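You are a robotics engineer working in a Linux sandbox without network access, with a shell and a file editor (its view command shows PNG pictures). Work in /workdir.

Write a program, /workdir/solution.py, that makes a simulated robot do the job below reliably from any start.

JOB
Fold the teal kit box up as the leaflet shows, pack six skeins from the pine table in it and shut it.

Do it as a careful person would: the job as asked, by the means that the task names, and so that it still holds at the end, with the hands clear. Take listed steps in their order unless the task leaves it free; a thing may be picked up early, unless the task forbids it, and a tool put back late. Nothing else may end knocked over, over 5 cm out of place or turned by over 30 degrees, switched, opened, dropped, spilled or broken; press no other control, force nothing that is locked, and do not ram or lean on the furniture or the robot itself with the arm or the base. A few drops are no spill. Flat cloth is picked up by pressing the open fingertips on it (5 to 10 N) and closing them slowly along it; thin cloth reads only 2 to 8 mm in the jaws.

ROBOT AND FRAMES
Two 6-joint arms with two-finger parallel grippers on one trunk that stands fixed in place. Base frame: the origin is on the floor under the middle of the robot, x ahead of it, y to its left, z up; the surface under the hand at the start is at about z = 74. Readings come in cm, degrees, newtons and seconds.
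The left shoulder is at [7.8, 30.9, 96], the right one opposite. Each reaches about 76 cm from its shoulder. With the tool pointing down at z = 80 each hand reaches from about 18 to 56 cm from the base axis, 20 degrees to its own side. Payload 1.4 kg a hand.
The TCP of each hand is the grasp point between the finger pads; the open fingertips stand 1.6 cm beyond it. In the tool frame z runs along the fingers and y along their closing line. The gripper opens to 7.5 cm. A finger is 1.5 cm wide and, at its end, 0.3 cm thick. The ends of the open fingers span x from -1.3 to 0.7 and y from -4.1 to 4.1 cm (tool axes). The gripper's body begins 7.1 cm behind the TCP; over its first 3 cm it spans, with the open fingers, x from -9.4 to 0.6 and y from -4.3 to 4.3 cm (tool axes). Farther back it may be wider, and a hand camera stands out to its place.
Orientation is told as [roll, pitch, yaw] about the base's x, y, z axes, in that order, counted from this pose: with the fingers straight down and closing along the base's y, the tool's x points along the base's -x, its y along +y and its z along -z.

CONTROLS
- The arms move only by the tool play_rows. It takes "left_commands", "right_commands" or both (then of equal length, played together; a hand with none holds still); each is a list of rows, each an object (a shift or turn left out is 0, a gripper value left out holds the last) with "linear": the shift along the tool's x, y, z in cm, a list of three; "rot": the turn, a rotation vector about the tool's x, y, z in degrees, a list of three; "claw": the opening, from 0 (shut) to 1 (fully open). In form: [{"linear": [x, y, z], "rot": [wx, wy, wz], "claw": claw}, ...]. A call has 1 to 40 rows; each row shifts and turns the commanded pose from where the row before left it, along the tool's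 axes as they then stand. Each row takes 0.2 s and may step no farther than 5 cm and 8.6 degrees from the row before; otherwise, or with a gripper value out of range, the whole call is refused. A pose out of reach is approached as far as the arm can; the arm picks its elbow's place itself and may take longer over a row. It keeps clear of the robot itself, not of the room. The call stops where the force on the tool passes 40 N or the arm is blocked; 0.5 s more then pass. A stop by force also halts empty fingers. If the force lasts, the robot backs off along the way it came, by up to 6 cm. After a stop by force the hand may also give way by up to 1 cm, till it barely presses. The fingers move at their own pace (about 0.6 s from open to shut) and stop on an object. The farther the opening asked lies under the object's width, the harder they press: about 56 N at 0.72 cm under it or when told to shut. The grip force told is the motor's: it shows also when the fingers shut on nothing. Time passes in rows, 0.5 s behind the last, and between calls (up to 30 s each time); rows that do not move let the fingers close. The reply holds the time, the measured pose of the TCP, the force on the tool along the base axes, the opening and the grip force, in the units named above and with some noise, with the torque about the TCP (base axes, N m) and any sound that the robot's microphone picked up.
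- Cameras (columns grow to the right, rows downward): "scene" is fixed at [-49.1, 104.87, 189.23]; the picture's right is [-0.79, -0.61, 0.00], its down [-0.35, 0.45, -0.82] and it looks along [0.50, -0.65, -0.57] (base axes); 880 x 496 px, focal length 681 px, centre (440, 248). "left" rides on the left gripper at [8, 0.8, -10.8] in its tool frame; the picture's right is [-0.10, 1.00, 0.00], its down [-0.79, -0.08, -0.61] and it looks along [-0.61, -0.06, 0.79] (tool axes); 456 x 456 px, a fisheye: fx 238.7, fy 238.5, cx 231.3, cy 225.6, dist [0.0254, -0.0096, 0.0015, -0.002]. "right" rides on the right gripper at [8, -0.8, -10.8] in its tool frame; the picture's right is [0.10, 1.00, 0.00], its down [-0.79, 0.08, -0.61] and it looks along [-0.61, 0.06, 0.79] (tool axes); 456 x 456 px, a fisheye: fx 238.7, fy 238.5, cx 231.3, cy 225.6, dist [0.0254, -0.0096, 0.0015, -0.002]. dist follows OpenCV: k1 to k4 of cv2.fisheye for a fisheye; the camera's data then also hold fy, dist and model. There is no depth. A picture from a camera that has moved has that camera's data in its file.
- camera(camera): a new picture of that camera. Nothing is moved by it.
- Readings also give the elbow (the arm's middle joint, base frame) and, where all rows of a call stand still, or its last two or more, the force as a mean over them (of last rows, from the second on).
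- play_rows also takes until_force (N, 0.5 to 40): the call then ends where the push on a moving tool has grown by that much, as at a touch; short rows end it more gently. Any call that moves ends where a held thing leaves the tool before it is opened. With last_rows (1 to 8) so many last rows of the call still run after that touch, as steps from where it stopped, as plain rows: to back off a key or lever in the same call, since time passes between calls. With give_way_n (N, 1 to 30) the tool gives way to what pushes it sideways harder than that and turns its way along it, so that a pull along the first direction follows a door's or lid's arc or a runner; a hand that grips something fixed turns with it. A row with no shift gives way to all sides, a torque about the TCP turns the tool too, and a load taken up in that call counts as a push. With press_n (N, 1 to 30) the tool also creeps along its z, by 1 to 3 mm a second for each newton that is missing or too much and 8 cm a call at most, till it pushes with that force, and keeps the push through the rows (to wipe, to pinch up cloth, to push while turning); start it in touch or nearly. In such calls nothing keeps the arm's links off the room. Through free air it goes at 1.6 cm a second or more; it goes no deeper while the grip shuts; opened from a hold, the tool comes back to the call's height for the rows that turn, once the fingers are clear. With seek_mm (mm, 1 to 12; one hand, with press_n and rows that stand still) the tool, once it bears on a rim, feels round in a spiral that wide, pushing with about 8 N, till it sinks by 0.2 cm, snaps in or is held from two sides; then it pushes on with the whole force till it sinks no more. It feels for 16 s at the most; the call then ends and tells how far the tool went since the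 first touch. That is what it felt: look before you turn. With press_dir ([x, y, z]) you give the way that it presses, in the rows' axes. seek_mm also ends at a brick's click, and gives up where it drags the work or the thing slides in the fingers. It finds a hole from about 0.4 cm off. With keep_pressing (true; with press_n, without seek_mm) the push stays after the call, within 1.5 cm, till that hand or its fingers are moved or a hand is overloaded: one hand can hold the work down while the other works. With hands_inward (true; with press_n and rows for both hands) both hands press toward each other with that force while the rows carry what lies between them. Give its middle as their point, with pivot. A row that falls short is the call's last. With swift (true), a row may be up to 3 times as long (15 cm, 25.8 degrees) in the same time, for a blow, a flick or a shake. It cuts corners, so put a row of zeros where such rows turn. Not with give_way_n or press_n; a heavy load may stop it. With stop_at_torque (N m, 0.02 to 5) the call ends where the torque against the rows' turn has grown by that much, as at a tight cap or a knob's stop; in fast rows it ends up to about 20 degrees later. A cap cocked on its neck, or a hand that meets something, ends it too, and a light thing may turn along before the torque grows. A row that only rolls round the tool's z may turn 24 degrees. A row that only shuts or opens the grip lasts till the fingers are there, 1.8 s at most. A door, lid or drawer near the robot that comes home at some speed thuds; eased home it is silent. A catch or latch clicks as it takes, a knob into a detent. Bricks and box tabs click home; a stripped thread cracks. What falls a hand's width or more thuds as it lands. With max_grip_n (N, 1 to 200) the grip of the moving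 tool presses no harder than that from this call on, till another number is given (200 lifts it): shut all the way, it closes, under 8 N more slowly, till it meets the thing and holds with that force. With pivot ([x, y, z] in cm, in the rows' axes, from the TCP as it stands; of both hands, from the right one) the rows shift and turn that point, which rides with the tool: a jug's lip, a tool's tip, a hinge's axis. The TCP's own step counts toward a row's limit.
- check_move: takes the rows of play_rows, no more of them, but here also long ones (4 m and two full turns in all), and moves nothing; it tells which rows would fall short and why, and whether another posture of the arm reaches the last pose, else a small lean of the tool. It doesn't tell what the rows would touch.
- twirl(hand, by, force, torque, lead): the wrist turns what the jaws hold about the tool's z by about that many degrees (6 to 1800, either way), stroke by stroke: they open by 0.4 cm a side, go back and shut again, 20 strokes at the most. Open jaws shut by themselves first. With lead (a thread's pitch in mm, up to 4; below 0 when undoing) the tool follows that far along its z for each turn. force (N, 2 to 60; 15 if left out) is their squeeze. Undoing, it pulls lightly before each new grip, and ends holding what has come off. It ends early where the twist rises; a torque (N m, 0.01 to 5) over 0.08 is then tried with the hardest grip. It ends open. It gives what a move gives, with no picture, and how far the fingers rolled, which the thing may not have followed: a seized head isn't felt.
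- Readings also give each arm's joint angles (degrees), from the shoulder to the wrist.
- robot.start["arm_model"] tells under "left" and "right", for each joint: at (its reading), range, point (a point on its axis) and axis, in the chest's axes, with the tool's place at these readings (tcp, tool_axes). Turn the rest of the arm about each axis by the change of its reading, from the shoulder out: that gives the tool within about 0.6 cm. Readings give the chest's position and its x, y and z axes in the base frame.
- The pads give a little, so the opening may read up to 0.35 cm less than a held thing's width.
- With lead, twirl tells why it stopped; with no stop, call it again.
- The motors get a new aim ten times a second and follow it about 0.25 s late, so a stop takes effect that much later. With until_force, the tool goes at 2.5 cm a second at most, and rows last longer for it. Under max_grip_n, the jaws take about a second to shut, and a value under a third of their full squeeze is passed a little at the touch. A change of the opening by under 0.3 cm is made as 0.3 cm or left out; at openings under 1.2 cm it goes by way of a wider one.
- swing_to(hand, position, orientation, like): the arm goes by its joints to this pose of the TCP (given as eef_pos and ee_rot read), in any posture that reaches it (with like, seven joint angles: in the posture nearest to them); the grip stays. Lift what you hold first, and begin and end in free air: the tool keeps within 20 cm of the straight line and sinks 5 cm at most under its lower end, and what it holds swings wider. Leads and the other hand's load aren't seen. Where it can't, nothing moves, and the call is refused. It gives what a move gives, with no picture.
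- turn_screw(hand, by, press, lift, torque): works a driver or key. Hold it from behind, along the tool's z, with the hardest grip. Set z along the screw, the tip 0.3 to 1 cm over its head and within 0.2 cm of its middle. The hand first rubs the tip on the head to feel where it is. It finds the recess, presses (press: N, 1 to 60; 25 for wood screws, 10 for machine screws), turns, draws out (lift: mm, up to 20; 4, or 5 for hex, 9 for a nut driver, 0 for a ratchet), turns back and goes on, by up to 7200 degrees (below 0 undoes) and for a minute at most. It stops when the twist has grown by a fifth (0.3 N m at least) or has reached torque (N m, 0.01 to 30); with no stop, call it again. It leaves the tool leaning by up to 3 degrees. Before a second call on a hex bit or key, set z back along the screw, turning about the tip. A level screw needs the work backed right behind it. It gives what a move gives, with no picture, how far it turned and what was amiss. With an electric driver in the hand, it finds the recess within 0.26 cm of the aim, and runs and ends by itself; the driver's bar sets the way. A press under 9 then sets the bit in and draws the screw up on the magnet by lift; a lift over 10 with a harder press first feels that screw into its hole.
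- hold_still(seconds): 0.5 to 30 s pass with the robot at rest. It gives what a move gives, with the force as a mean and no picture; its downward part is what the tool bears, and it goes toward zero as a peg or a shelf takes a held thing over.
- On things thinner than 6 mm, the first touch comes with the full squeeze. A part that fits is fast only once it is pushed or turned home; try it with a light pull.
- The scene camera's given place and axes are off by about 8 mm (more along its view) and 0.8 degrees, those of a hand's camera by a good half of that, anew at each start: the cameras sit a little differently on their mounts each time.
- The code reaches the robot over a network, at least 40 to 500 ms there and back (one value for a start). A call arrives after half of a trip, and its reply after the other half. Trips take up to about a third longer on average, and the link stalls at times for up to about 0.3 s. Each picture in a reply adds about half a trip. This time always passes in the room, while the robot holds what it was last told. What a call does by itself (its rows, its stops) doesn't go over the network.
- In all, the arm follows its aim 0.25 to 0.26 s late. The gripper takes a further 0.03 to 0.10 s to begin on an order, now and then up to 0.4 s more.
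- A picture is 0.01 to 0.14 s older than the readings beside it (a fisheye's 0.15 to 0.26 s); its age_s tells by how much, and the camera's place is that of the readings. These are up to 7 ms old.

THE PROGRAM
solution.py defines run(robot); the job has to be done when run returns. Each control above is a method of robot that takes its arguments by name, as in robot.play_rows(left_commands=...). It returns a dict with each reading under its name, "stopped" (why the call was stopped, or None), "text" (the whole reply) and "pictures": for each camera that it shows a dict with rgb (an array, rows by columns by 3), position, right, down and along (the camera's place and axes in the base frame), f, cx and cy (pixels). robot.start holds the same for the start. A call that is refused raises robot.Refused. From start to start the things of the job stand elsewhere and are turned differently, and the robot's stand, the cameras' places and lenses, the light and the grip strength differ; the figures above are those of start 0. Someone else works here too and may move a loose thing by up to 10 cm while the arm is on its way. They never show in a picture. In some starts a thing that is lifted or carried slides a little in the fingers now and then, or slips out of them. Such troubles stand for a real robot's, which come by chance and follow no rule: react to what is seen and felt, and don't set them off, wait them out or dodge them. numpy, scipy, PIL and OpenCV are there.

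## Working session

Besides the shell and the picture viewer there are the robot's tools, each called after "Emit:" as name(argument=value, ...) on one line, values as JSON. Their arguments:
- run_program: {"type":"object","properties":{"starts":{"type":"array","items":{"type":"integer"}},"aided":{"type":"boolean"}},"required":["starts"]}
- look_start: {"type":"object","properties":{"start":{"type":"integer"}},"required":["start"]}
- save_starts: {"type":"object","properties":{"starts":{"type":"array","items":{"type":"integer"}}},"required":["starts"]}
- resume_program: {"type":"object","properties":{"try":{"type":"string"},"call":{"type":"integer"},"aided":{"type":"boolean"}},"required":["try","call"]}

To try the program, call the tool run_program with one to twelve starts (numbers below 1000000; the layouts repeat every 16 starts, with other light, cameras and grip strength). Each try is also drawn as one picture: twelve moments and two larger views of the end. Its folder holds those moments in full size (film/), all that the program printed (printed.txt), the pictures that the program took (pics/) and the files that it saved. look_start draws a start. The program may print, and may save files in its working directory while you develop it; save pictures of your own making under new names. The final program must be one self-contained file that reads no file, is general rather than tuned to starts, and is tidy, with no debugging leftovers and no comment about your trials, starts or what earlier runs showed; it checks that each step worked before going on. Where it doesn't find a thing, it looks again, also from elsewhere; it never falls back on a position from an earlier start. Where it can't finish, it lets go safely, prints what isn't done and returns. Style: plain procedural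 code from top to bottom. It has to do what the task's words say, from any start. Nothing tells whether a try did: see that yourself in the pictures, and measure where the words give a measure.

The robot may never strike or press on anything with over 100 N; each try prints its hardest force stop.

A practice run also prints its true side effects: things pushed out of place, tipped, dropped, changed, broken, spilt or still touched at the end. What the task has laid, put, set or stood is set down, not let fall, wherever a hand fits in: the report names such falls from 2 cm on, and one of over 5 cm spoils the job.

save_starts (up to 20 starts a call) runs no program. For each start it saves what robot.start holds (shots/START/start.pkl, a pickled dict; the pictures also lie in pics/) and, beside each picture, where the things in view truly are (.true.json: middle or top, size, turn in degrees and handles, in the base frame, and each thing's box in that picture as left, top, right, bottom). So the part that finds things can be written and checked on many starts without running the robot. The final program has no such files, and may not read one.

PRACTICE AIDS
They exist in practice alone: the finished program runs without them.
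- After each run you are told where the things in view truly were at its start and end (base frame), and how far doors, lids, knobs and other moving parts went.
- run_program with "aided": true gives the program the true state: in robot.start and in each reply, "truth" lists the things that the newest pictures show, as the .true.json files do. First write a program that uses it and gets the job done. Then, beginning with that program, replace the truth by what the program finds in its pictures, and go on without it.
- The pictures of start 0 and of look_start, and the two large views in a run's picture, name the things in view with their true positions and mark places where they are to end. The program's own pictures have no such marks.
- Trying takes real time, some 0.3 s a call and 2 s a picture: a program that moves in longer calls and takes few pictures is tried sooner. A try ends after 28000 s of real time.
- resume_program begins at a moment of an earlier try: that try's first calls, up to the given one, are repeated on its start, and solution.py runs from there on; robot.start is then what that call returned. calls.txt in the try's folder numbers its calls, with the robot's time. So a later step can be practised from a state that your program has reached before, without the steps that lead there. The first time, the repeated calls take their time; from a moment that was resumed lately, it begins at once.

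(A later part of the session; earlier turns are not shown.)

Emit:
run_program(starts=[1012,35,36,51,52,19,22,47,26,58,71,60], aided=true)

```text
start 1012: the program ran to its end; ended at 1380 s after 823 calls; force stops 0; side effects: none; picture: runs/095_start1012/film.png
truly, at the start (base frame, cm): teal kit box middle [41.4, -5.2, 74.1], turned -118.0 degrees; skein middle [61.7, 10.8, 75.3], turned -101.0 degrees; teal kit box inside top [41.6, -5.3, 74.3], turned -118.0 degrees; skein middle [39.4, -27.3, 75.3], turned -83.0 degrees; skein middle [64.7, 3.4, 75.3], turned -172.0 degrees; skein middle [47.4, -33.9, 75.3], turned -48.0 degrees; skein middle [56.2, -31.9, 75.3], turned 17.0 degrees; skein middle [45.4, 17.5, 75.3], turned 161.0 degrees; leaf pair middle [37.5, 42.2, 79.5], turned 0.0 degrees; leaf pair middle [37.5, 37.0, 79.5], turned 0.0 degrees; long flipper middle [34.2, -68.0, 74.9], turned -94.0 degrees; leaf pair middle [37.5, 47.4, 79.5], turned 0.0 degrees; leaf pair middle [37.5, 31.8, 79.5], turned 0.0 degrees; leaf pair middle [37.5, 52.6, 79.5], turned 0.0 degrees; leaf stand middle [37.5, 42.2, 75.5], turned -90.0 degrees; short flipper middle [43.6, -67.7, 75.0], turned -87.0 degrees
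truly, at the end (base frame, cm): teal kit box inside top [34.4, 1.0, 74.3], turned -90.0 degrees; leaf pair middle [37.5, 31.8, 79.5], turned 0.0 degrees; leaf pair middle [37.5, 37.0, 79.5], turned 0.0 degrees; leaf pair middle [37.5, 42.2, 79.5], turned 0.0 degrees; teal kit box left side middle [34.3, 10.7, 76.5], turned to 89.7 degrees (shut 90.0, open 0.0); teal kit box left lid wing middle [34.8, 10.2, 76.8], turned to 89.8 degrees (shut 90.0, open 0.0); leaf stand middle [37.5, 42.2, 75.5], turned -90.0 degrees; teal kit box right side middle [34.1, -8.6, 76.5], turned to 89.9 degrees (shut 90.0, open 0.0); leaf pair middle [37.5, 47.4, 79.5], turned 0.0 degrees; teal kit box wall top middle [27.6, 1.1, 78.9], turned to 80.5 degrees (shut 90.0, open 0.0); teal kit box lid middle [34.9, 1.0, 78.5], turned to 95.3 degrees (shut 90.0, open 0.0); leaf pair middle [37.5, 52.6, 79.5], turned 0.0 degrees; teal kit box inner wall middle [28.0, 1.1, 76.7], turned to 98.5 degrees (shut 90.0, open 0.0); teal kit box lid flap middle [28.4, 1.1, 76.3], turned to 84.4 degrees (shut 90.0, open 0.0); teal kit box front wall middle [27.2, 1.1, 76.5], turned to 89.5 degrees (shut 90.0, open 0.0); teal kit box back wall middle [41.2, 1.0, 76.5], turned to 87.5 degrees (shut 90.0, open 0.0)
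truly, parts that move: teal kit box left front ear turns from 90 (shut) to 0 (open) degrees: -0 at the start, -74.9 to 151.2 on the way, 89.6 at the end; teal kit box right side turns from 90 (shut) to 0 (open) degrees: 0 at the start, 0 to 159.9 on the way, 89.9 at the end; teal kit box right back ear turns from 90 (shut) to 0 (open) degrees: 0 at the start, -75.6 to 151 on the way, 89.4 at the end; teal kit box right front ear turns from 90 (shut) to 0 (open) degrees: -0 at the start, -75.6 to 151.2 on the way, 89.6 at the end; teal kit box left side turns from 90 (shut) to 0 (open) degrees: 0 at the start, 0 to 159.6 on the way, 89.7 at the end; teal kit box front wall turns from 90 (shut) to 0 (open) degrees: -0 at the start, -0 to 90.6 on the way, 89.5 at the end; teal kit box wall top turns from 90 (shut) to 0 (open) degrees: -0 at the start, -0 to 98.5 on the way, 80.5 at the end; teal kit box inner wall turns from 90 (shut) to 0 (open) degrees: -0 at the start, -0 to 111.7 on the way, 98.5 at the end

start 35: the program ran to its end; ended at 1478 s after 774 calls; force stops 0; side effects: none; picture: runs/095_start35/film.png
truly, at the start (base frame, cm): teal kit box middle [39.6, -1.9, 74.1], turned -110.0 degrees; skein middle [29.2, -20.4, 75.3], turned -94.0 degrees; teal kit box inside top [39.7, -1.9, 74.3], turned -110.0 degrees; skein middle [50.9, -26.3, 75.3], turned 29.0 degrees; skein middle [28.3, 20.6, 75.3], turned -148.0 degrees; skein middle [40.6, -24.9, 75.3], turned -34.0 degrees; skein middle [48.2, 21.3, 75.3], turned -133.0 degrees; skein middle [69.5, 10.7, 75.3], turned -111.0 degrees; leaf pair middle [32.5, 52.4, 79.5], turned 0.0 degrees; leaf pair middle [32.5, 47.2, 79.5], turned 0.0 degrees; leaf pair middle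 [32.5, 57.6, 79.5], turned 0.0 degrees; leaf pair middle [32.5, 42.0, 79.5], turned 0.0 degrees; leaf stand middle [32.5, 47.2, 75.5], turned -90.0 degrees; leaf pair middle [32.5, 36.8, 79.5], turned 0.0 degrees; white planter middle [44.5, 59.5, 76.7], turned -90.0 degrees; teal kit box right front ear middle [26.6, -10.0, 74.1], turned to -0.0 degrees (shut 90.0, open 0.0)
truly, at the end (base frame, cm): teal kit box inside top [34.1, 0.7, 74.3], turned -89.0 degrees; leaf pair middle [32.5, 36.8, 79.5], turned 0.0 degrees; leaf pair middle [32.5, 42.0, 79.5], turned 0.0 degrees; teal kit box left side middle [33.8, 10.4, 76.5], turned to 89.3 degrees (shut 90.0, open 0.0); teal kit box left lid wing middle [34.2, 9.8, 77.0], turned to 92.6 degrees (shut 90.0, open 0.0); teal kit box right side middle [34.0, -9.0, 76.5], turned to 89.3 degrees (shut 90.0, open 0.0); teal kit box right lid wing middle [34.5, -8.4, 77.0], turned to 93.8 degrees (shut 90.0, open 0.0); leaf pair middle [32.5, 47.2, 79.5], turned 0.0 degrees; leaf stand middle [32.5, 47.2, 75.5], turned -90.0 degrees; leaf pair middle [32.5, 52.4, 79.5], turned 0.0 degrees; teal kit box lid middle [34.6, 0.7, 78.8], turned to 93.4 degrees (shut 90.0, open 0.0); teal kit box wall top middle [27.3, 0.6, 78.9], turned to 81.2 degrees (shut 90.0, open 0.0); teal kit box lid flap middle [28.1, 0.6, 76.8], turned to 86.3 degrees (shut 90.0, open 0.0); teal kit box inner wall middle [27.7, 0.6, 76.6], turned to 97.8 degrees (shut 90.0, open 0.0); teal kit box front wall middle [27.0, 0.6, 76.5], turned to 89.4 degrees (shut 90.0, open 0.0); teal kit box back wall middle [40.9, 0.8, 76.5], turned to 87.4 degrees (shut 90.0, open 0.0)
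truly, parts that move: teal kit box right front ear turns from 90 (shut) to 0 (open) degrees: -0 at the start, -76.5 to 151.3 on the way, 89.6 at the end; teal kit box left front ear turns from 90 (shut) to 0 (open) degrees: -0 at the start, -76.7 to 150.6 on the way, 89.6 at the end; teal kit box right side turns from 90 (shut) to 0 (open) degrees: 0 at the start, 0 to 160.1 on the way, 89.3 at the end; teal kit box left side turns from 90 (shut) to 0 (open) degrees: 0 at the start, 0 to 160.2 on the way, 89.3 at the end; teal kit box right back ear turns from 90 (shut) to 0 (open) degrees: 0 at the start, -76.5 to 151.1 on the way, 89.6 at the end; teal kit box front wall turns from 90 (shut) to 0 (open) degrees: -0 at the start, -0 to 90.6 on the way, 89.4 at the end; teal kit box wall top turns from 90 (shut) to 0 (open) degrees: -0 at the start, -0.4 to 98 on the way, 81.2 at the end; teal kit box inner wall turns from 90 (shut) to 0 (open) degrees: -0 at the start, -0.1 to 109.7 on the way, 97.8 at the end

start 36: the program ran to its end; ended at 1484 s after 868 calls; force stops 0; side effects: none; picture: runs/095_start36/film.png
truly, at the start (base frame, cm): teal kit box middle [41.4, -5.2, 74.1], turned -118.0 degrees; skein middle [61.7, 10.8, 75.3], turned -101.0 degrees; teal kit box inside top [41.6, -5.3, 74.3], turned -118.0 degrees; skein middle [39.4, -27.3, 75.3], turned -83.0 degrees; skein middle [64.7, 3.4, 75.3], turned -172.0 degrees; skein middle [47.4, -33.9, 75.3], turned -48.0 degrees; skein middle [56.2, -31.9, 75.3], turned 17.0 degrees; skein middle [45.4, 17.5, 75.3], turned 161.0 degrees; leaf pair middle [37.5, 42.2, 79.5], turned 0.0 degrees; leaf pair middle [37.5, 37.0, 79.5], turned 0.0 degrees; leaf pair middle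 [37.5, 47.4, 79.5], turned 0.0 degrees; leaf pair middle [37.5, 31.8, 79.5], turned 0.0 degrees; leaf pair middle [37.5, 52.6, 79.5], turned 0.0 degrees; leaf stand middle [37.5, 42.2, 75.5], turned -90.0 degrees; long flipper middle [34.2, -68.0, 74.9], turned -94.0 degrees; white planter middle [49.5, 54.5, 76.7], turned -90.0 degrees
truly, at the end (base frame, cm): teal kit box inside top [34.3, 0.5, 74.3], turned -91.0 degrees; leaf pair middle [37.5, 31.8, 79.5], turned 0.0 degrees; leaf pair middle [37.5, 37.0, 79.5], turned 0.0 degrees; leaf pair middle [37.5, 42.2, 79.5], turned 0.0 degrees; teal kit box left side middle [34.3, 10.2, 76.5], turned to 89.7 degrees (shut 90.0, open 0.0); teal kit box left lid wing middle [34.8, 9.6, 76.7], turned to 94.8 degrees (shut 90.0, open 0.0); leaf stand middle [37.5, 42.2, 75.5], turned -90.0 degrees; teal kit box right side middle [33.9, -9.1, 76.5], turned to 90.0 degrees (shut 90.0, open 0.0); leaf pair middle [37.5, 47.4, 79.5], turned 0.0 degrees; teal kit box wall top middle [27.5, 0.7, 78.9], turned to 81.2 degrees (shut 90.0, open 0.0); teal kit box lid middle [34.8, 0.5, 78.5], turned to 95.4 degrees (shut 90.0, open 0.0); leaf pair middle [37.5, 52.6, 79.5], turned 0.0 degrees; teal kit box inner wall middle [27.9, 0.7, 76.6], turned to 97.8 degrees (shut 90.0, open 0.0); teal kit box front wall middle [27.2, 0.7, 76.5], turned to 89.5 degrees (shut 90.0, open 0.0); teal kit box lid flap middle [28.3, 0.7, 76.3], turned to 84.3 degrees (shut 90.0, open 0.0); teal kit box back wall middle [41.1, 0.4, 76.5], turned to 87.5 degrees (shut 90.0, open 0.0)
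truly, parts that move: teal kit box left front ear turns from 90 (shut) to 0 (open) degrees: -0 at the start, -74.2 to 151 on the way, 89.6 at the end; teal kit box inner wall turns from 90 (shut) to 0 (open) degrees: -0 at the start, -0 to 112.4 on the way, 97.8 at the end; teal kit box right side turns from 90 (shut) to 0 (open) degrees: 0 at the start, 0 to 160.2 on the way, 90 at the end; teal kit box right back ear turns from 90 (shut) to 0 (open) degrees: 0 at the start, -76.8 to 151 on the way, 89.4 at the end; teal kit box right front ear turns from 90 (shut) to 0 (open) degrees: -0 at the start, -76.8 to 150.8 on the way, 89.6 at the end; teal kit box left side turns from 90 (shut) to 0 (open) degrees: 0 at the start, 0 to 159.4 on the way, 89.7 at the end; teal kit box front wall turns from 90 (shut) to 0 (open) degrees: -0 at the start, -0 to 90.6 on the way, 89.5 at the end; teal kit box wall top turns from 90 (shut) to 0 (open) degrees: -0 at the start, -0.1 to 98.5 on the way, 81.2 at the end

start 51: the program ran to its end; ended at 1313 s after 773 calls; force stops 0; side effects: none; picture: runs/095_start51/film.png
truly, at the start (base frame, cm): teal kit box middle [39.6, -1.9, 74.1], turned -110.0 degrees; skein middle [29.2, -20.4, 75.3], turned -94.0 degrees; teal kit box inside top [39.7, -1.9, 74.3], turned -110.0 degrees; skein middle [50.9, -26.3, 75.3], turned 29.0 degrees; skein middle [28.3, 20.6, 75.3], turned -148.0 degrees; skein middle [40.6, -24.9, 75.3], turned -34.0 degrees; skein middle [48.2, 21.3, 75.3], turned -133.0 degrees; skein middle [69.5, 10.7, 75.3], turned -111.0 degrees; teal kit box left front ear middle [34.6, 12.6, 74.1], turned to -0.0 degrees (shut 90.0, open 0.0); teal kit box inner wall middle [25.8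, 3.0, 74.1], turned to -0.0 degrees (shut 90.0, open 0.0); teal kit box wall top middle [28.3, 2.1, 74.1], turned to -0.0 degrees (shut 90.0, open 0.0); teal kit box front wall middle [30.8, 1.2, 74.1], turned to -0.0 degrees (shut 90.0, open 0.0); teal kit box left side middle [43.6, 9.4, 74.1], turned to 0.0 degrees (shut 90.0, open 0.0); teal kit box right front ear middle [26.6, -10.0, 74.1], turned to -0.0 degrees (shut 90.0, open 0.0); teal kit box right side middle [35.5, -13.2, 74.1], turned to 0.0 degrees (shut 90.0, open 0.0); leaf pair middle [32.5, 36.8, 79.5], turned 0.0 degrees
truly, at the end (base frame, cm): teal kit box inside top [33.9, 0.5, 74.3], turned -91.0 degrees; leaf pair middle [32.5, 36.8, 79.5], turned 0.0 degrees; leaf pair middle [32.5, 42.0, 79.5], turned 0.0 degrees; teal kit box left side middle [33.8, 10.2, 76.5], turned to 89.6 degrees (shut 90.0, open 0.0); teal kit box left lid wing middle [34.3, 9.7, 76.8], turned to 92.6 degrees (shut 90.0, open 0.0); teal kit box right side middle [33.6, -9.1, 76.5], turned to 89.6 degrees (shut 90.0, open 0.0); leaf pair middle [32.5, 47.2, 79.5], turned 0.0 degrees; leaf stand middle [32.5, 47.2, 75.5], turned -90.0 degrees; leaf pair middle [32.5, 52.4, 79.5], turned 0.0 degrees; teal kit box lid middle [34.4, 0.5, 78.6], turned to 95.0 degrees (shut 90.0, open 0.0); teal kit box wall top middle [27.1, 0.6, 78.9], turned to 80.1 degrees (shut 90.0, open 0.0); teal kit box inner wall middle [27.5, 0.6, 76.7], turned to 98.9 degrees (shut 90.0, open 0.0); teal kit box lid flap middle [27.9, 0.6, 76.4], turned to 84.7 degrees (shut 90.0, open 0.0); teal kit box front wall middle [26.8, 0.6, 76.5], turned to 89.5 degrees (shut 90.0, open 0.0); teal kit box back wall middle [40.7, 0.5, 76.5], turned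 to 87.5 degrees (shut 90.0, open 0.0); leaf pair middle [32.5, 57.6, 79.5], turned 0.0 degrees
truly, parts that move: teal kit box left front ear turns from 90 (shut) to 0 (open) degrees: -0 at the start, -77.1 to 150.9 on the way, 89.6 at the end; teal kit box inner wall turns from 90 (shut) to 0 (open) degrees: -0 at the start, -0 to 111.9 on the way, 98.9 at the end; teal kit box wall top turns from 90 (shut) to 0 (open) degrees: -0 at the start, -0.4 to 97.8 on the way, 80.1 at the end; teal kit box front wall turns from 90 (shut) to 0 (open) degrees: -0 at the start, -0 to 90.6 on the way, 89.5 at the end; teal kit box left side turns from 90 (shut) to 0 (open) degrees: 0 at the start, 0 to 160.3 on the way, 89.6 at the end; teal kit box right front ear turns from 90 (shut) to 0 (open) degrees: -0 at the start, -76.5 to 151.4 on the way, 89.6 at the end; teal kit box right side turns from 90 (shut) to 0 (open) degrees: 0 at the start, 0 to 160.1 on the way, 89.6 at the end; teal kit box right back ear turns from 90 (shut) to 0 (open) degrees: 0 at the start, -76.5 to 150.5 on the way, 89.8 at the end

start 52: the program ran to its end; ended at 1506 s after 841 calls; force stops 0; side effects: none; picture: runs/095_start52/film.png
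truly, at the start (base frame, cm): teal kit box middle [41.4, -5.2, 74.1], turned -118.0 degrees; skein middle [61.7, 10.8, 75.3], turned -101.0 degrees; teal kit box inside top [41.6, -5.3, 74.3], turned -118.0 degrees; skein middle [39.4, -27.3, 75.3], turned -83.0 degrees; skein middle [64.7, 3.4, 75.3], turned -172.0 degrees; skein middle [47.4, -33.9, 75.3], turned -48.0 degrees; skein middle [56.2, -31.9, 75.3], turned 17.0 degrees; skein middle [45.4, 17.5, 75.3], turned 161.0 degrees; leaf pair middle [37.5, 42.2, 79.5], turned 0.0 degrees; leaf pair middle [37.5, 37.0, 79.5], turned 0.0 degrees; leaf pair middle [37.5, 47.4, 79.5], turned 0.0 degrees; leaf pair middle [37.5, 31.8, 79.5], turned 0.0 degrees; leaf pair middle [37.5, 52.6, 79.5], turned 0.0 degrees; leaf stand middle [37.5, 42.2, 75.5], turned -90.0 degrees; white planter middle [49.5, 54.5, 76.7], turned -90.0 degrees; long flipper middle [34.2, -68.0, 74.9], turned -94.0 degrees
truly, at the end (base frame, cm): teal kit box inside top [34.5, 0.7, 74.3], turned -91.0 degrees; leaf pair middle [37.5, 31.8, 79.5], turned 0.0 degrees; leaf pair middle [37.5, 37.0, 79.5], turned 0.0 degrees; leaf pair middle [37.5, 42.2, 79.5], turned 0.0 degrees; teal kit box left side middle [34.5, 10.3, 76.5], turned to 89.8 degrees (shut 90.0, open 0.0); teal kit box left lid wing middle [35.0, 9.7, 76.8], turned to 94.9 degrees (shut 90.0, open 0.0); leaf stand middle [37.5, 42.2, 75.5], turned -90.0 degrees; teal kit box right side middle [34.2, -9.0, 76.5], turned to 90.0 degrees (shut 90.0, open 0.0); leaf pair middle [37.5, 47.4, 79.5], turned 0.0 degrees; teal kit box wall top middle [27.7, 0.8, 78.9], turned to 81.4 degrees (shut 90.0, open 0.0); teal kit box lid middle [35.0, 0.7, 78.6], turned to 95.1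 degrees (shut 90.0, open 0.0); leaf pair middle [37.5, 52.6, 79.5], turned 0.0 degrees; teal kit box inner wall middle [28.1, 0.8, 76.6], turned to 97.7 degrees (shut 90.0, open 0.0); teal kit box lid flap middle [28.6, 0.8, 76.3], turned to 84.6 degrees (shut 90.0, open 0.0); teal kit box front wall middle [27.4, 0.8, 76.5], turned to 89.4 degrees (shut 90.0, open 0.0); teal kit box back wall middle [41.3, 0.6, 76.5], turned to 87.5 degrees (shut 90.0, open 0.0)
truly, parts that move: teal kit box left front ear turns from 90 (shut) to 0 (open) degrees: -0 at the start, -74.2 to 151.1 on the way, 89.6 at the end; teal kit box inner wall turns from 90 (shut) to 0 (open) degrees: -0 at the start, -0 to 109.9 on the way, 97.7 at the end; teal kit box right side turns from 90 (shut) to 0 (open) degrees: 0 at the start, 0 to 159.9 on the way, 90 at the end; teal kit box right back ear turns from 90 (shut) to 0 (open) degrees: 0 at the start, -75.6 to 151 on the way, 89.4 at the end; teal kit box right front ear turns from 90 (shut) to 0 (open) degrees: -0 at the start, -75.6 to 151.2 on the way, 89.6 at the end; teal kit box left side turns from 90 (shut) to 0 (open) degrees: 0 at the start, 0 to 159.4 on the way, 89.8 at the end; teal kit box front wall turns from 90 (shut) to 0 (open) degrees: -0 at the start, -0 to 90.6 on the way, 89.4 at the end; teal kit box wall top turns from 90 (shut) to 0 (open) degrees: -0 at the start, -0.1 to 98.5 on the way, 81.4 at the end

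start 19: the program ran to its end; ended at 923 s after 465 calls; force stops 0; side effects: none; picture: runs/095_start19/film.png
truly, at the start (base frame, cm): teal kit box middle [39.6, -1.9, 74.1], turned -110.0 degrees; skein middle [29.2, -20.4, 75.3], turned -94.0 degrees; teal kit box inside top [39.7, -1.9, 74.3], turned -110.0 degrees; skein middle [50.9, -26.3, 75.3], turned 29.0 degrees; skein middle [28.3, 20.6, 75.3], turned -148.0 degrees; skein middle [40.6, -24.9, 75.3], turned -34.0 degrees; skein middle [48.2, 21.3, 75.3], turned -133.0 degrees; skein middle [69.5, 10.7, 75.3], turned -111.0 degrees; teal kit box left front ear middle [34.6, 12.6, 74.1], turned to -0.0 degrees (shut 90.0, open 0.0); teal kit box left side middle [43.6, 9.4, 74.1], turned to 0.0 degrees (shut 90.0, open 0.0); teal kit box front wall middle [30.8, 1.2, 74.1], turned to -0.0 degrees (shut 90.0, open 0.0); teal kit box wall top middle [28.3, 2.1, 74.1], turned to -0.0 degrees (shut 90.0, open 0.0); teal kit box inner wall middle [25.8, 3.0, 74.1], turned to -0.0 degrees (shut 90.0, open 0.0); leaf pair middle [32.5, 36.8, 79.5], turned 0.0 degrees; teal kit box right front ear middle [26.6, -10.0, 74.1], turned to -0.0 degrees (shut 90.0, open 0.0); teal kit box left back ear middle [52.3, 6.3, 74.1], turned to 0.0 degrees (shut 90.0, open 0.0)
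truly, at the end (base frame, cm): teal kit box middle [31.7, -0.6, 74.1], turned -88.0 degrees; skein middle [30.0, 24.2, 75.3], turned -148.0 degrees; teal kit box inside top [31.9, -0.6, 74.3], turned -88.0 degrees; skein middle [29.9, -23.9, 75.3], turned -94.0 degrees; skein middle [36.1, 24.4, 75.3], turned -90.0 degrees; skein middle [40.6, -24.9, 75.3], turned -34.0 degrees; skein middle [48.2, 21.3, 75.3], turned -133.0 degrees; skein middle [50.9, -26.3, 75.3], turned 29.0 degrees; leaf pair middle [32.5, 36.8, 79.5], turned 0.0 degrees; leaf pair middle [32.5, 42.0, 79.5], turned 0.0 degrees; teal kit box right side middle [32.0, -10.2, 76.5], turned to 90.9 degrees (shut 90.0, open 0.0); teal kit box left side middle [31.4, 9.0, 76.5], turned to 90.8 degrees (shut 90.0, open 0.0); leaf pair middle [32.5, 47.2, 79.5], turned 0.0 degrees; teal kit box right back ear middle [38.6, -7.4, 76.5], turned to 88.5 degrees (shut 90.0, open 0.0); teal kit box left back ear middle [38.1, 6.6, 76.5], turned to 88.7 degrees (shut 90.0, open 0.0); leaf stand middle [32.5, 47.2, 75.5], turned -90.0 degrees
truly, parts that move: teal kit box left front ear turns from 90 (shut) to 0 (open) degrees: -0 at the start, -76.6 to 150.4 on the way, 89.6 at the end; teal kit box left side turns from 90 (shut) to 0 (open) degrees: 0 at the start, 0 to 160.2 on the way, 90.8 at the end; teal kit box front wall turns from 90 (shut) to 0 (open) degrees: -0 at the start, -0 to 90.6 on the way, 89.4 at the end; teal kit box wall top turns from 90 (shut) to 0 (open) degrees: -0 at the start, -0.6 to 98.3 on the way, 83.2 at the end; teal kit box inner wall turns from 90 (shut) to 0 (open) degrees: -0 at the start, -0.1 to 109.8 on the way, 95.8 at the end; teal kit box right front ear turns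 from 90 (shut) to 0 (open) degrees: -0 at the start, -75.2 to 151 on the way, 89.6 at the end; teal kit box left back ear turns from 90 (shut) to 0 (open) degrees: 0 at the start, -76.5 to 151.5 on the way, 88.7 at the end; teal kit box right side turns from 90 (shut) to 0 (open) degrees: 0 at the start, 0 to 159.7 on the way, 90.9 at the end
GAVE UP GiveUp('the left wing could not be started')

start 22: the program ran to its end; ended at 1699 s after 917 calls; force stops 0; side effects: none; picture: runs/095_start22/film.png
truly, at the start (base frame, cm): teal kit box middle [32.4, -3.8, 74.1], turned -96.0 degrees; skein middle [61.5, 10.8, 75.3], turned -134.0 degrees; teal kit box inside top [32.6, -3.8, 74.3], turned -96.0 degrees; skein middle [39.5, -28.5, 75.3], turned -20.0 degrees; skein middle [29.8, 15.1, 75.3], turned 171.0 degrees; skein middle [31.6, -27.8, 75.3], turned -54.0 degrees; skein middle [42.7, 17.7, 75.3], turned -147.0 degrees; skein middle [47.1, -33.2, 75.3], turned 12.0 degrees; leaf pair middle [27.5, 42.2, 79.5], turned 0.0 degrees; leaf pair middle [27.5, 47.4, 79.5], turned 0.0 degrees; leaf pair middle [27.5, 37.0, 79.5], turned 0.0 degrees; teal kit box right side middle [31.1, -15.7, 74.1], turned to 0.0 degrees (shut 90.0, open 0.0); leaf pair middle [27.5, 52.6, 79.5], turned 0.0 degrees; teal kit box right back ear middle [40.3, -16.7, 74.1], turned to 0.0 degrees (shut 90.0, open 0.0); leaf pair middle [27.5, 31.8, 79.5], turned 0.0 degrees; leaf stand middle [27.5, 42.2, 75.5], turned -90.0 degrees
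truly, at the end (base frame, cm): teal kit box inside top [33.7, -0.1, 74.3], turned -89.0 degrees; leaf pair middle [27.5, 31.8, 79.5], turned 0.0 degrees; leaf pair middle [27.5, 37.0, 79.5], turned 0.0 degrees; leaf pair middle [27.5, 42.2, 79.5], turned 0.0 degrees; teal kit box left side middle [33.4, 9.5, 76.5], turned to 90.2 degrees (shut 90.0, open 0.0); teal kit box right lid wing middle [34.1, -9.4, 77.0], turned to 88.1 degrees (shut 90.0, open 0.0); teal kit box left lid wing middle [33.8, 9.0, 77.0], turned to 90.9 degrees (shut 90.0, open 0.0); teal kit box right side middle [33.7, -9.8, 76.5], turned to 89.6 degrees (shut 90.0, open 0.0); leaf stand middle [27.5, 42.2, 75.5], turned -90.0 degrees; leaf pair middle [27.5, 47.4, 79.5], turned 0.0 degrees; leaf pair middle [27.5, 52.6, 79.5], turned 0.0 degrees; teal kit box lid middle [34.2, -0.1, 78.8], turned to 93.4 degrees (shut 90.0, open 0.0); teal kit box wall top middle [26.9, -0.2, 78.9], turned to 81.7 degrees (shut 90.0, open 0.0); teal kit box lid flap middle [27.8, -0.2, 76.8], turned to 86.2 degrees (shut 90.0, open 0.0); teal kit box inner wall middle [27.3, -0.2, 76.6], turned to 97.3 degrees (shut 90.0, open 0.0); teal kit box front wall middle [26.6, -0.2, 76.5], turned to 89.4 degrees (shut 90.0, open 0.0)
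truly, parts that move: teal kit box right side turns from 90 (shut) to 0 (open) degrees: 0 at the start, 0 to 159.4 on the way, 89.6 at the end; teal kit box right back ear turns from 90 (shut) to 0 (open) degrees: 0 at the start, -74.1 to 151.1 on the way, 89.4 at the end; teal kit box right front ear turns from 90 (shut) to 0 (open) degrees: -0 at the start, -74.2 to 151.1 on the way, 89.6 at the end; teal kit box left side turns from 90 (shut) to 0 (open) degrees: 0 at the start, 0 to 160.5 on the way, 90.2 at the end; teal kit box left back ear turns from 90 (shut) to 0 (open) degrees: 0 at the start, -77.5 to 151 on the way, 89.4 at the end; teal kit box back wall turns from 90 (shut) to 0 (open) degrees: -0 at the start, -0.9 to 90.5 on the way, 87.3 at the end; teal kit box left front ear turns from 90 (shut) to 0 (open) degrees: -0 at the start, -77.6 to 150.7 on the way, 89.6 at the end; teal kit box left lid wing turns from 90 (shut) to 0 (open) degrees: 0 at the start, -1.2 to 160 on the way, 90.9 at the end

start 47: the program ran to its end; ended at 1301 s after 737 calls; force stops 0; side effects: none; picture: runs/095_start47/film.png
truly, at the start (base frame, cm): teal kit box middle [43.9, 3.3, 74.1], turned -80.0 degrees; skein middle [49.0, -23.9, 75.3], turned 23.0 degrees; teal kit box inside top [44.1, 3.3, 74.3], turned -80.0 degrees; skein middle [55.5, 25.9, 75.3], turned -87.0 degrees; skein middle [38.5, -22.6, 75.3], turned -45.0 degrees; skein middle [34.8, 25.8, 75.3], turned 178.0 degrees; skein middle [29.4, -16.7, 75.3], turned -39.0 degrees; skein middle [44.5, 26.0, 75.3], turned -138.0 degrees; leaf pair middle [32.5, 47.0, 79.5], turned 0.0 degrees; leaf pair middle [32.5, 52.2, 79.5], turned 0.0 degrees; leaf pair middle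 [32.5, 41.8, 79.5], turned 0.0 degrees; long flipper middle [29.2, -58.0, 74.9], turned -94.0 degrees; leaf pair middle [32.5, 57.4, 79.5], turned 0.0 degrees; leaf stand middle [32.5, 52.2, 75.5], turned -90.0 degrees; short flipper middle [38.6, -57.7, 75.0], turned -87.0 degrees; leaf pair middle [32.5, 62.6, 79.5], turned 0.0 degrees
truly, at the end (base frame, cm): teal kit box inside top [33.9, 0.8, 74.3], turned -92.0 degrees; leaf pair middle [32.5, 41.8, 79.5], turned 0.0 degrees; teal kit box left side middle [34.0, 10.5, 76.5], turned to 89.7 degrees (shut 90.0, open 0.0); teal kit box left lid wing middle [34.5, 9.9, 76.7], turned to 94.7 degrees (shut 90.0, open 0.0); teal kit box right side middle [33.4, -8.8, 76.5], turned to 89.7 degrees (shut 90.0, open 0.0); leaf pair middle [32.5, 47.0, 79.5], turned 0.0 degrees; leaf pair middle [32.5, 52.2, 79.5], turned 0.0 degrees; teal kit box wall top middle [27.1, 1.0, 78.9], turned to 80.6 degrees (shut 90.0, open 0.0); teal kit box lid middle [34.4, 0.8, 78.5], turned to 95.1 degrees (shut 90.0, open 0.0); teal kit box inner wall middle [27.5, 1.0, 76.7], turned to 98.5 degrees (shut 90.0, open 0.0); teal kit box front wall middle [26.8, 1.0, 76.5], turned to 89.5 degrees (shut 90.0, open 0.0); teal kit box lid flap middle [28.0, 1.0, 76.3], turned to 84.6 degrees (shut 90.0, open 0.0); leaf stand middle [32.5, 52.2, 75.5], turned -90.0 degrees; teal kit box back wall middle [40.7, 0.6, 76.5], turned to 87.8 degrees (shut 90.0, open 0.0); leaf pair middle [32.5, 57.4, 79.5], turned 0.0 degrees; long flipper middle [29.2, -58.0, 74.9], turned -94.0 degrees
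truly, parts that move: teal kit box left front ear turns from 90 (shut) to 0 (open) degrees: -0 at the start, -76.3 to 151 on the way, 89.6 at the end; teal kit box left side turns from 90 (shut) to 0 (open) degrees: 0 at the start, 0 to 160.1 on the way, 89.7 at the end; teal kit box left back ear turns from 90 (shut) to 0 (open) degrees: 0 at the start, -76.2 to 151.2 on the way, 89.7 at the end; teal kit box right front ear turns from 90 (shut) to 0 (open) degrees: -0 at the start, -76 to 150.9 on the way, 89.6 at the end; teal kit box right side turns from 90 (shut) to 0 (open) degrees: 0 at the start, 0 to 160 on the way, 89.7 at the end; teal kit box front wall turns from 90 (shut) to 0 (open) degrees: -0 at the start, -0 to 90.6 on the way, 89.5 at the end; teal kit box wall top turns from 90 (shut) to 0 (open) degrees: -0 at the start, -0.4 to 98.2 on the way, 80.6 at the end; teal kit box inner wall turns from 90 (shut) to 0 (open) degrees: -0 at the start, -0 to 111.8 on the way, 98.5 at the end

start 26: the program ran to its end; ended at 1258 s after 764 calls; force stops 0; side effects: none; picture: runs/095_start26/film.png
truly, at the start (base frame, cm): teal kit box middle [31.9, 6.9, 74.1], turned -95.0 degrees; skein middle [36.8, -20.1, 75.3], turned -8.0 degrees; teal kit box inside top [32.1, 6.9, 74.3], turned -95.0 degrees; skein middle [44.7, -22.2, 75.3], turned 25.0 degrees; skein middle [36.7, 27.1, 75.3], turned 170.0 degrees; skein middle [44.9, 26.3, 75.3], turned -143.0 degrees; skein middle [55.2, 25.4, 75.3], turned -120.0 degrees; skein middle [21.8, -16.5, 75.3], turned -42.0 degrees; teal kit box left side middle [33.1, 18.9, 74.1], turned to 0.0 degrees (shut 90.0, open 0.0); teal kit box right side middle [30.8, -5.0, 74.1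], turned to 0.0 degrees (shut 90.0, open 0.0); teal kit box right back ear middle [40.0, -5.9, 74.1], turned to 0.0 degrees (shut 90.0, open 0.0); teal kit box left front ear middle [23.6, 19.8, 74.1], turned to -0.0 degrees (shut 90.0, open 0.0); teal kit box left back ear middle [42.2, 18.0, 74.1], turned to 0.0 degrees (shut 90.0, open 0.0); teal kit box right front ear middle [21.3, -4.1, 74.1], turned to -0.0 degrees (shut 90.0, open 0.0); leaf pair middle [27.5, 41.8, 79.5], turned 0.0 degrees; teal kit box right lid wing middle [49.1, -5.7, 74.1], turned to 0.0 degrees (shut 90.0, open 0.0)
truly, at the end (base frame, cm): teal kit box inside top [34.3, 1.4, 74.3], turned -91.0 degrees; leaf pair middle [27.5, 41.8, 79.5], turned 0.0 degrees; teal kit box left side middle [34.4, 11.0, 76.5], turned to 90.6 degrees (shut 90.0, open 0.0); teal kit box left lid wing middle [34.8, 10.5, 76.9], turned to 90.4 degrees (shut 90.0, open 0.0); teal kit box right side middle [33.9, -8.3, 76.5], turned to 89.7 degrees (shut 90.0, open 0.0); teal kit box right lid wing middle [34.4, -7.7, 76.9], turned to 93.4 degrees (shut 90.0, open 0.0); leaf pair middle [27.5, 47.0, 79.5], turned 0.0 degrees; teal kit box wall top middle [27.5, 1.5, 78.9], turned to 81.2 degrees (shut 90.0, open 0.0); teal kit box lid middle [34.9, 1.4, 78.7], turned to 94.0 degrees (shut 90.0, open 0.0); leaf pair middle [27.5, 52.2, 79.5], turned 0.0 degrees; teal kit box lid flap middle [28.4, 1.5, 76.6], turned to 85.7 degrees (shut 90.0, open 0.0); teal kit box inner wall middle [27.9, 1.5, 76.6], turned to 97.9 degrees (shut 90.0, open 0.0); teal kit box front wall middle [27.2, 1.5, 76.5], turned to 89.5 degrees (shut 90.0, open 0.0); leaf stand middle [27.5, 52.2, 75.5], turned -90.0 degrees;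 teal kit box back wall middle [41.2, 1.2, 76.5], turned to 87.4 degrees (shut 90.0, open 0.0); leaflet middle [63.0, -35.3, 87.3], turned -87.0 degrees
truly, parts that move: teal kit box left side turns from 90 (shut) to 0 (open) degrees: 0 at the start, 0 to 159.8 on the way, 90.6 at the end; teal kit box right side turns from 90 (shut) to 0 (open) degrees: 0 at the start, 0 to 159.8 on the way, 89.7 at the end; teal kit box right back ear turns from 90 (shut) to 0 (open) degrees: 0 at the start, -75.5 to 151.1 on the way, 89.4 at the end; teal kit box left front ear turns from 90 (shut) to 0 (open) degrees: -0 at the start, -75.5 to 150.9 on the way, 89.6 at the end; teal kit box left back ear turns from 90 (shut) to 0 (open) degrees: 0 at the start, -75.4 to 150.6 on the way, 89.4 at the end; teal kit box right front ear turns from 90 (shut) to 0 (open) degrees: -0 at the start, -75.5 to 150.5 on the way, 89.6 at the end; teal kit box right lid wing turns from 90 (shut) to 0 (open) degrees: 0 at the start, -0.6 to 159.7 on the way, 93.4 at the end; teal kit box front wall turns from 90 (shut) to 0 (open) degrees: -0 at the start, -0 to 90.6 on the way, 89.5 at the end

start 58: the program ran to its end; ended at 1852 s after 975 calls; force stops 0; side effects: none; picture: runs/095_start58/film.png
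truly, at the start (base frame, cm): teal kit box middle [31.9, 6.9, 74.1], turned -95.0 degrees; skein middle [36.8, -20.1, 75.3], turned -7.0 degrees; teal kit box inside top [32.1, 6.9, 74.3], turned -95.0 degrees; skein middle [44.7, -22.2, 75.3], turned 25.0 degrees; skein middle [36.6, 27.1, 75.3], turned 170.0 degrees; skein middle [44.9, 26.3, 75.3], turned -143.0 degrees; skein middle [55.1, 25.4, 75.3], turned -120.0 degrees; skein middle [21.8, -16.5, 75.3], turned -42.0 degrees; teal kit box right side middle [30.8, -5.0, 74.1], turned to 0.0 degrees (shut 90.0, open 0.0); teal kit box right back ear middle [40.0, -5.9, 74.1], turned to 0.0 degrees (shut 90.0, open 0.0); teal kit box right front ear middle [21.3, -4.1, 74.1], turned to -0.0 degrees (shut 90.0, open 0.0); leaf pair middle [27.5, 47.0, 79.5], turned 0.0 degrees; leaf pair middle [27.5, 52.2, 79.5], turned 0.0 degrees; leaf pair middle [27.5, 41.8, 79.5], turned 0.0 degrees; leaf pair middle [27.5, 57.4, 79.5], turned 0.0 degrees; teal kit box back wall middle [41.2, 6.1, 74.1], turned to -0.0 degrees (shut 90.0, open 0.0)
truly, at the end (base frame, cm): teal kit box middle [28.8, 9.0, 74.1], turned -93.0 degrees; skein middle [27.2, 1.9, 75.6], turned -78.0 degrees; teal kit box inside top [29.0, 9.0, 74.3], turned -93.0 degrees; skein middle [27.7, 7.2, 75.6], turned -6.0 degrees; skein middle [32.3, 14.2, 75.6], turned -118.0 degrees; skein middle [31.9, 2.2, 75.6], turned 26.0 degrees; skein middle [32.4, 7.9, 75.6], turned -145.0 degrees; skein middle [27.1, 13.6, 75.6], turned 175.0 degrees; teal kit box left lid wing middle [39.8, 17.6, 84.1], turned to 91.7 degrees (shut 90.0, open 0.0); teal kit box left side middle [29.3, 18.6, 76.5], turned to 90.5 degrees (shut 90.0, open 0.0);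 teal kit box lid flap middle [41.0, 8.4, 90.5], turned to 73.4 degrees (shut 90.0, open 0.0); teal kit box left back ear middle [35.8, 15.6, 76.5], turned to 88.7 degrees (shut 90.0, open 0.0); leaf pair middle [27.5, 41.8, 79.5], turned 0.0 degrees; teal kit box left front ear middle [22.6, 16.0, 76.5], turned to 89.6 degrees (shut 90.0, open 0.0); teal kit box lid middle [41.0, 8.4, 83.3], turned to 35.7 degrees (shut 90.0, open 0.0); teal kit box wall top middle [22.3, 9.3, 78.9], turned to 78.4 degrees (shut 90.0, open 0.0)
truly, parts that move: teal kit box right side turns from 90 (shut) to 0 (open) degrees: 0 at the start, 0 to 159.9 on the way, 89.9 at the end; teal kit box right back ear turns from 90 (shut) to 0 (open) degrees: 0 at the start, -75.7 to 151.6 on the way, 88.7 at the end; teal kit box right front ear turns from 90 (shut) to 0 (open) degrees: -0 at the start, -75.7 to 150.5 on the way, 89.6 at the end; teal kit box back wall turns from 90 (shut) to 0 (open) degrees: -0 at the start, -1 to 90.5 on the way, 39.5 at the end; teal kit box left side turns from 90 (shut) to 0 (open) degrees: 0 at the start, 0 to 160 on the way, 90.5 at the end; teal kit box left front ear turns from 90 (shut) to 0 (open) degrees: -0 at the start, -76.2 to 150.7 on the way, 89.6 at the end; teal kit box left back ear turns from 90 (shut) to 0 (open) degrees: 0 at the start, -76.1 to 151.2 on the way, 88.7 at the end; teal kit box front wall turns from 90 (shut) to 0 (open) degrees: -0 at the start, -0 to 90.6 on the way, 89.5 at the end
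GAVE UP GiveUp('the lid is not shut')

start 71: the program ran to its end; ended at 1227 s after 735 calls; force stops 0; side effects: none; picture: runs/095_start71/film.png
truly, at the start (base frame, cm): teal kit box middle [38.8, 3.0, 74.1], turned -88.0 degrees; skein middle [23.3, -20.6, 75.3], turned -82.0 degrees; teal kit box inside top [39.0, 3.0, 74.3], turned -88.0 degrees; skein middle [47.6, 26.2, 75.3], turned -132.0 degrees; skein middle [30.4, 23.2, 75.3], turned -168.0 degrees; skein middle [47.4, -24.0, 75.3], turned 50.0 degrees; skein middle [39.3, 24.1, 75.3], turned -139.0 degrees; skein middle [30.8, -19.7, 75.3], turned -31.0 degrees; teal kit box right front ear middle [29.7, -9.3, 74.1], turned to -0.0 degrees (shut 90.0, open 0.0); teal kit box left side middle [38.5, 15.0, 74.1], turned to 0.0 degrees (shut 90.0, open 0.0); teal kit box left front ear middle [29.0, 14.7, 74.1], turned to -0.0 degrees (shut 90.0, open 0.0); teal kit box right side middle [39.2, -9.0, 74.1], turned to 0.0 degrees (shut 90.0, open 0.0); teal kit box front wall middle [29.5, 2.7, 74.1], turned to -0.0 degrees (shut 90.0, open 0.0); teal kit box wall top middle [26.8, 2.7, 74.1], turned to -0.0 degrees (shut 90.0, open 0.0); teal kit box left back ear middle [47.7, 15.3, 74.1], turned to 0.0 degrees (shut 90.0, open 0.0); teal kit box inner wall middle [24.2, 2.6, 74.1], turned to -0.0 degrees (shut 90.0, open 0.0)
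truly, at the end (base frame, cm): teal kit box inside top [34.2, 0.7, 74.3], turned -92.0 degrees; leaf pair middle [27.5, 41.8, 79.5], turned 0.0 degrees; teal kit box left side middle [34.3, 10.4, 76.5], turned to 89.8 degrees (shut 90.0, open 0.0); teal kit box left lid wing middle [34.7, 9.8, 76.7], turned to 94.5 degrees (shut 90.0, open 0.0); teal kit box right side middle [33.7, -8.9, 76.5], turned to 89.7 degrees (shut 90.0, open 0.0); leaf pair middle [27.5, 47.0, 79.5], turned 0.0 degrees; teal kit box wall top middle [27.4, 1.0, 78.9], turned to 80.2 degrees (shut 90.0, open 0.0); leaf pair middle [27.5, 52.2, 79.5], turned 0.0 degrees; teal kit box lid middle [34.7, 0.7, 78.5], turned to 95.0 degrees (shut 90.0, open 0.0); teal kit box inner wall middle [27.8, 0.9, 76.7], turned to 98.8 degrees (shut 90.0, open 0.0); teal kit box front wall middle [27.1, 1.0, 76.5], turned to 89.5 degrees (shut 90.0, open 0.0); teal kit box lid flap middle [28.2, 0.9, 76.3], turned to 84.8 degrees (shut 90.0, open 0.0); leaf stand middle [27.5, 52.2, 75.5], turned -90.0 degrees; teal kit box back wall middle [41.0, 0.5, 76.5], turned to 88.0 degrees (shut 90.0, open 0.0); leaf pair middle [27.5, 57.4, 79.5], turned 0.0 degrees; leaflet middle [63.8, -39.0, 87.3], turned -92.0 degrees
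truly, parts that move: teal kit box right front ear turns from 90 (shut) to 0 (open) degrees: -0 at the start, -76.6 to 151.3 on the way, 89.6 at the end; teal kit box left side turns from 90 (shut) to 0 (open) degrees: 0 at the start, 0 to 159.8 on the way, 89.8 at the end; teal kit box left front ear turns from 90 (shut) to 0 (open) degrees: -0 at the start, -75.3 to 151.9 on the way, 89.6 at the end; teal kit box right side turns from 90 (shut) to 0 (open) degrees: 0 at the start, 0 to 160.2 on the way, 89.7 at the end; teal kit box front wall turns from 90 (shut) to 0 (open) degrees: -0 at the start, -0 to 90.6 on the way, 89.5 at the end; teal kit box wall top turns from 90 (shut) to 0 (open) degrees: -0 at the start, -0.5 to 98 on the way, 80.2 at the end; teal kit box left back ear turns from 90 (shut) to 0 (open) degrees: 0 at the start, -75.3 to 150.8 on the way, 89.4 at the end; teal kit box inner wall turns from 90 (shut) to 0 (open) degrees: -0 at the start, -0 to 112 on the way, 98.8 at the end

start 60: the program ran to its end; ended at 1570 s after 845 calls; force stops 0; side effects: none; picture: runs/095_start60/film.png
truly, at the start (base frame, cm): teal kit box middle [43.7, -4.8, 74.1], turned -82.0 degrees; skein middle [48.4, 17.5, 75.3], turned -141.0 degrees; teal kit box inside top [43.9, -4.8, 74.3], turned -82.0 degrees; skein middle [38.5, -29.1, 75.3], turned -38.0 degrees; skein middle [61.2, 16.5, 75.3], turned -87.0 degrees; skein middle [49.5, -33.5, 75.3], turned 11.0 degrees; skein middle [27.2, -27.0, 75.3], turned -55.0 degrees; skein middle [37.1, 18.2, 75.3], turned 175.0 degrees; leaf pair middle [32.5, 47.4, 79.5], turned 0.0 degrees; leaf pair middle [32.5, 52.6, 79.5], turned 0.0 degrees; leaf pair middle [32.5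, 42.2, 79.5], turned 0.0 degrees; teal kit box right front ear middle [35.9, -18.0, 74.1], turned to -0.0 degrees (shut 90.0, open 0.0); leaf pair middle [32.5, 37.0, 79.5], turned 0.0 degrees; white planter middle [44.5, 54.5, 76.7], turned -90.0 degrees; leaf stand middle [32.5, 42.2, 75.5], turned -90.0 degrees; teal kit box right side middle [45.3, -16.7, 74.1], turned to 0.0 degrees (shut 90.0, open 0.0)
truly, at the end (base frame, cm): teal kit box inside top [34.4, 0.5, 74.3], turned -89.0 degrees; leaf pair middle [32.5, 31.8, 79.5], turned 0.0 degrees; leaf pair middle [32.5, 37.0, 79.5], turned 0.0 degrees; leaf pair middle [32.5, 42.2, 79.5], turned 0.0 degrees; teal kit box left side middle [34.1, 10.2, 76.5], turned to 89.9 degrees (shut 90.0, open 0.0); teal kit box left lid wing middle [34.6, 9.6, 77.0], turned to 93.8 degrees (shut 90.0, open 0.0); leaf stand middle [32.5, 42.2, 75.5], turned -90.0 degrees; teal kit box right side middle [34.4, -9.2, 76.5], turned to 89.4 degrees (shut 90.0, open 0.0); teal kit box right lid wing middle [34.8, -8.6, 77.0], turned to 93.7 degrees (shut 90.0, open 0.0); leaf pair middle [32.5, 47.4, 79.5], turned 0.0 degrees; leaf pair middle [32.5, 52.6, 79.5], turned 0.0 degrees; teal kit box lid middle [35.0, 0.5, 78.8], turned to 93.2 degrees (shut 90.0, open 0.0); teal kit box wall top middle [27.7, 0.4, 78.9], turned to 80.1 degrees (shut 90.0, open 0.0); teal kit box lid flap middle [28.5, 0.4, 76.8], turned to 86.4 degrees (shut 90.0, open 0.0); teal kit box inner wall middle [28.0, 0.4, 76.7], turned to 98.9 degrees (shut 90.0, open 0.0); teal kit box front wall middle [27.3, 0.4, 76.5], turned to 89.5 degrees (shut 90.0, open 0.0)
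truly, parts that move: teal kit box right front ear turns from 90 (shut) to 0 (open) degrees: -0 at the start, -75.7 to 151.5 on the way, 89.6 at the end; teal kit box right side turns from 90 (shut) to 0 (open) degrees: 0 at the start, 0 to 159.9 on the way, 89.4 at the end; teal kit box wall top turns from 90 (shut) to 0 (open) degrees: -0 at the start, -0 to 98.4 on the way, 80.1 at the end; teal kit box front wall turns from 90 (shut) to 0 (open) degrees: -0 at the start, -0 to 90.6 on the way, 89.5 at the end; teal kit box inner wall turns from 90 (shut) to 0 (open) degrees: -0 at the start, -0 to 112.1 on the way, 98.9 at the end; teal kit box left side turns from 90 (shut) to 0 (open) degrees: 0 at the start, 0 to 160.4 on the way, 89.9 at the end; teal kit box left front ear turns from 90 (shut) to 0 (open) degrees: -0 at the start, -77.2 to 151.4 on the way, 89.6 at the end; teal kit box left back ear turns from 90 (shut) to 0 (open) degrees: 0 at the start, -77.2 to 150.8 on the way, 89.4 at the end
```

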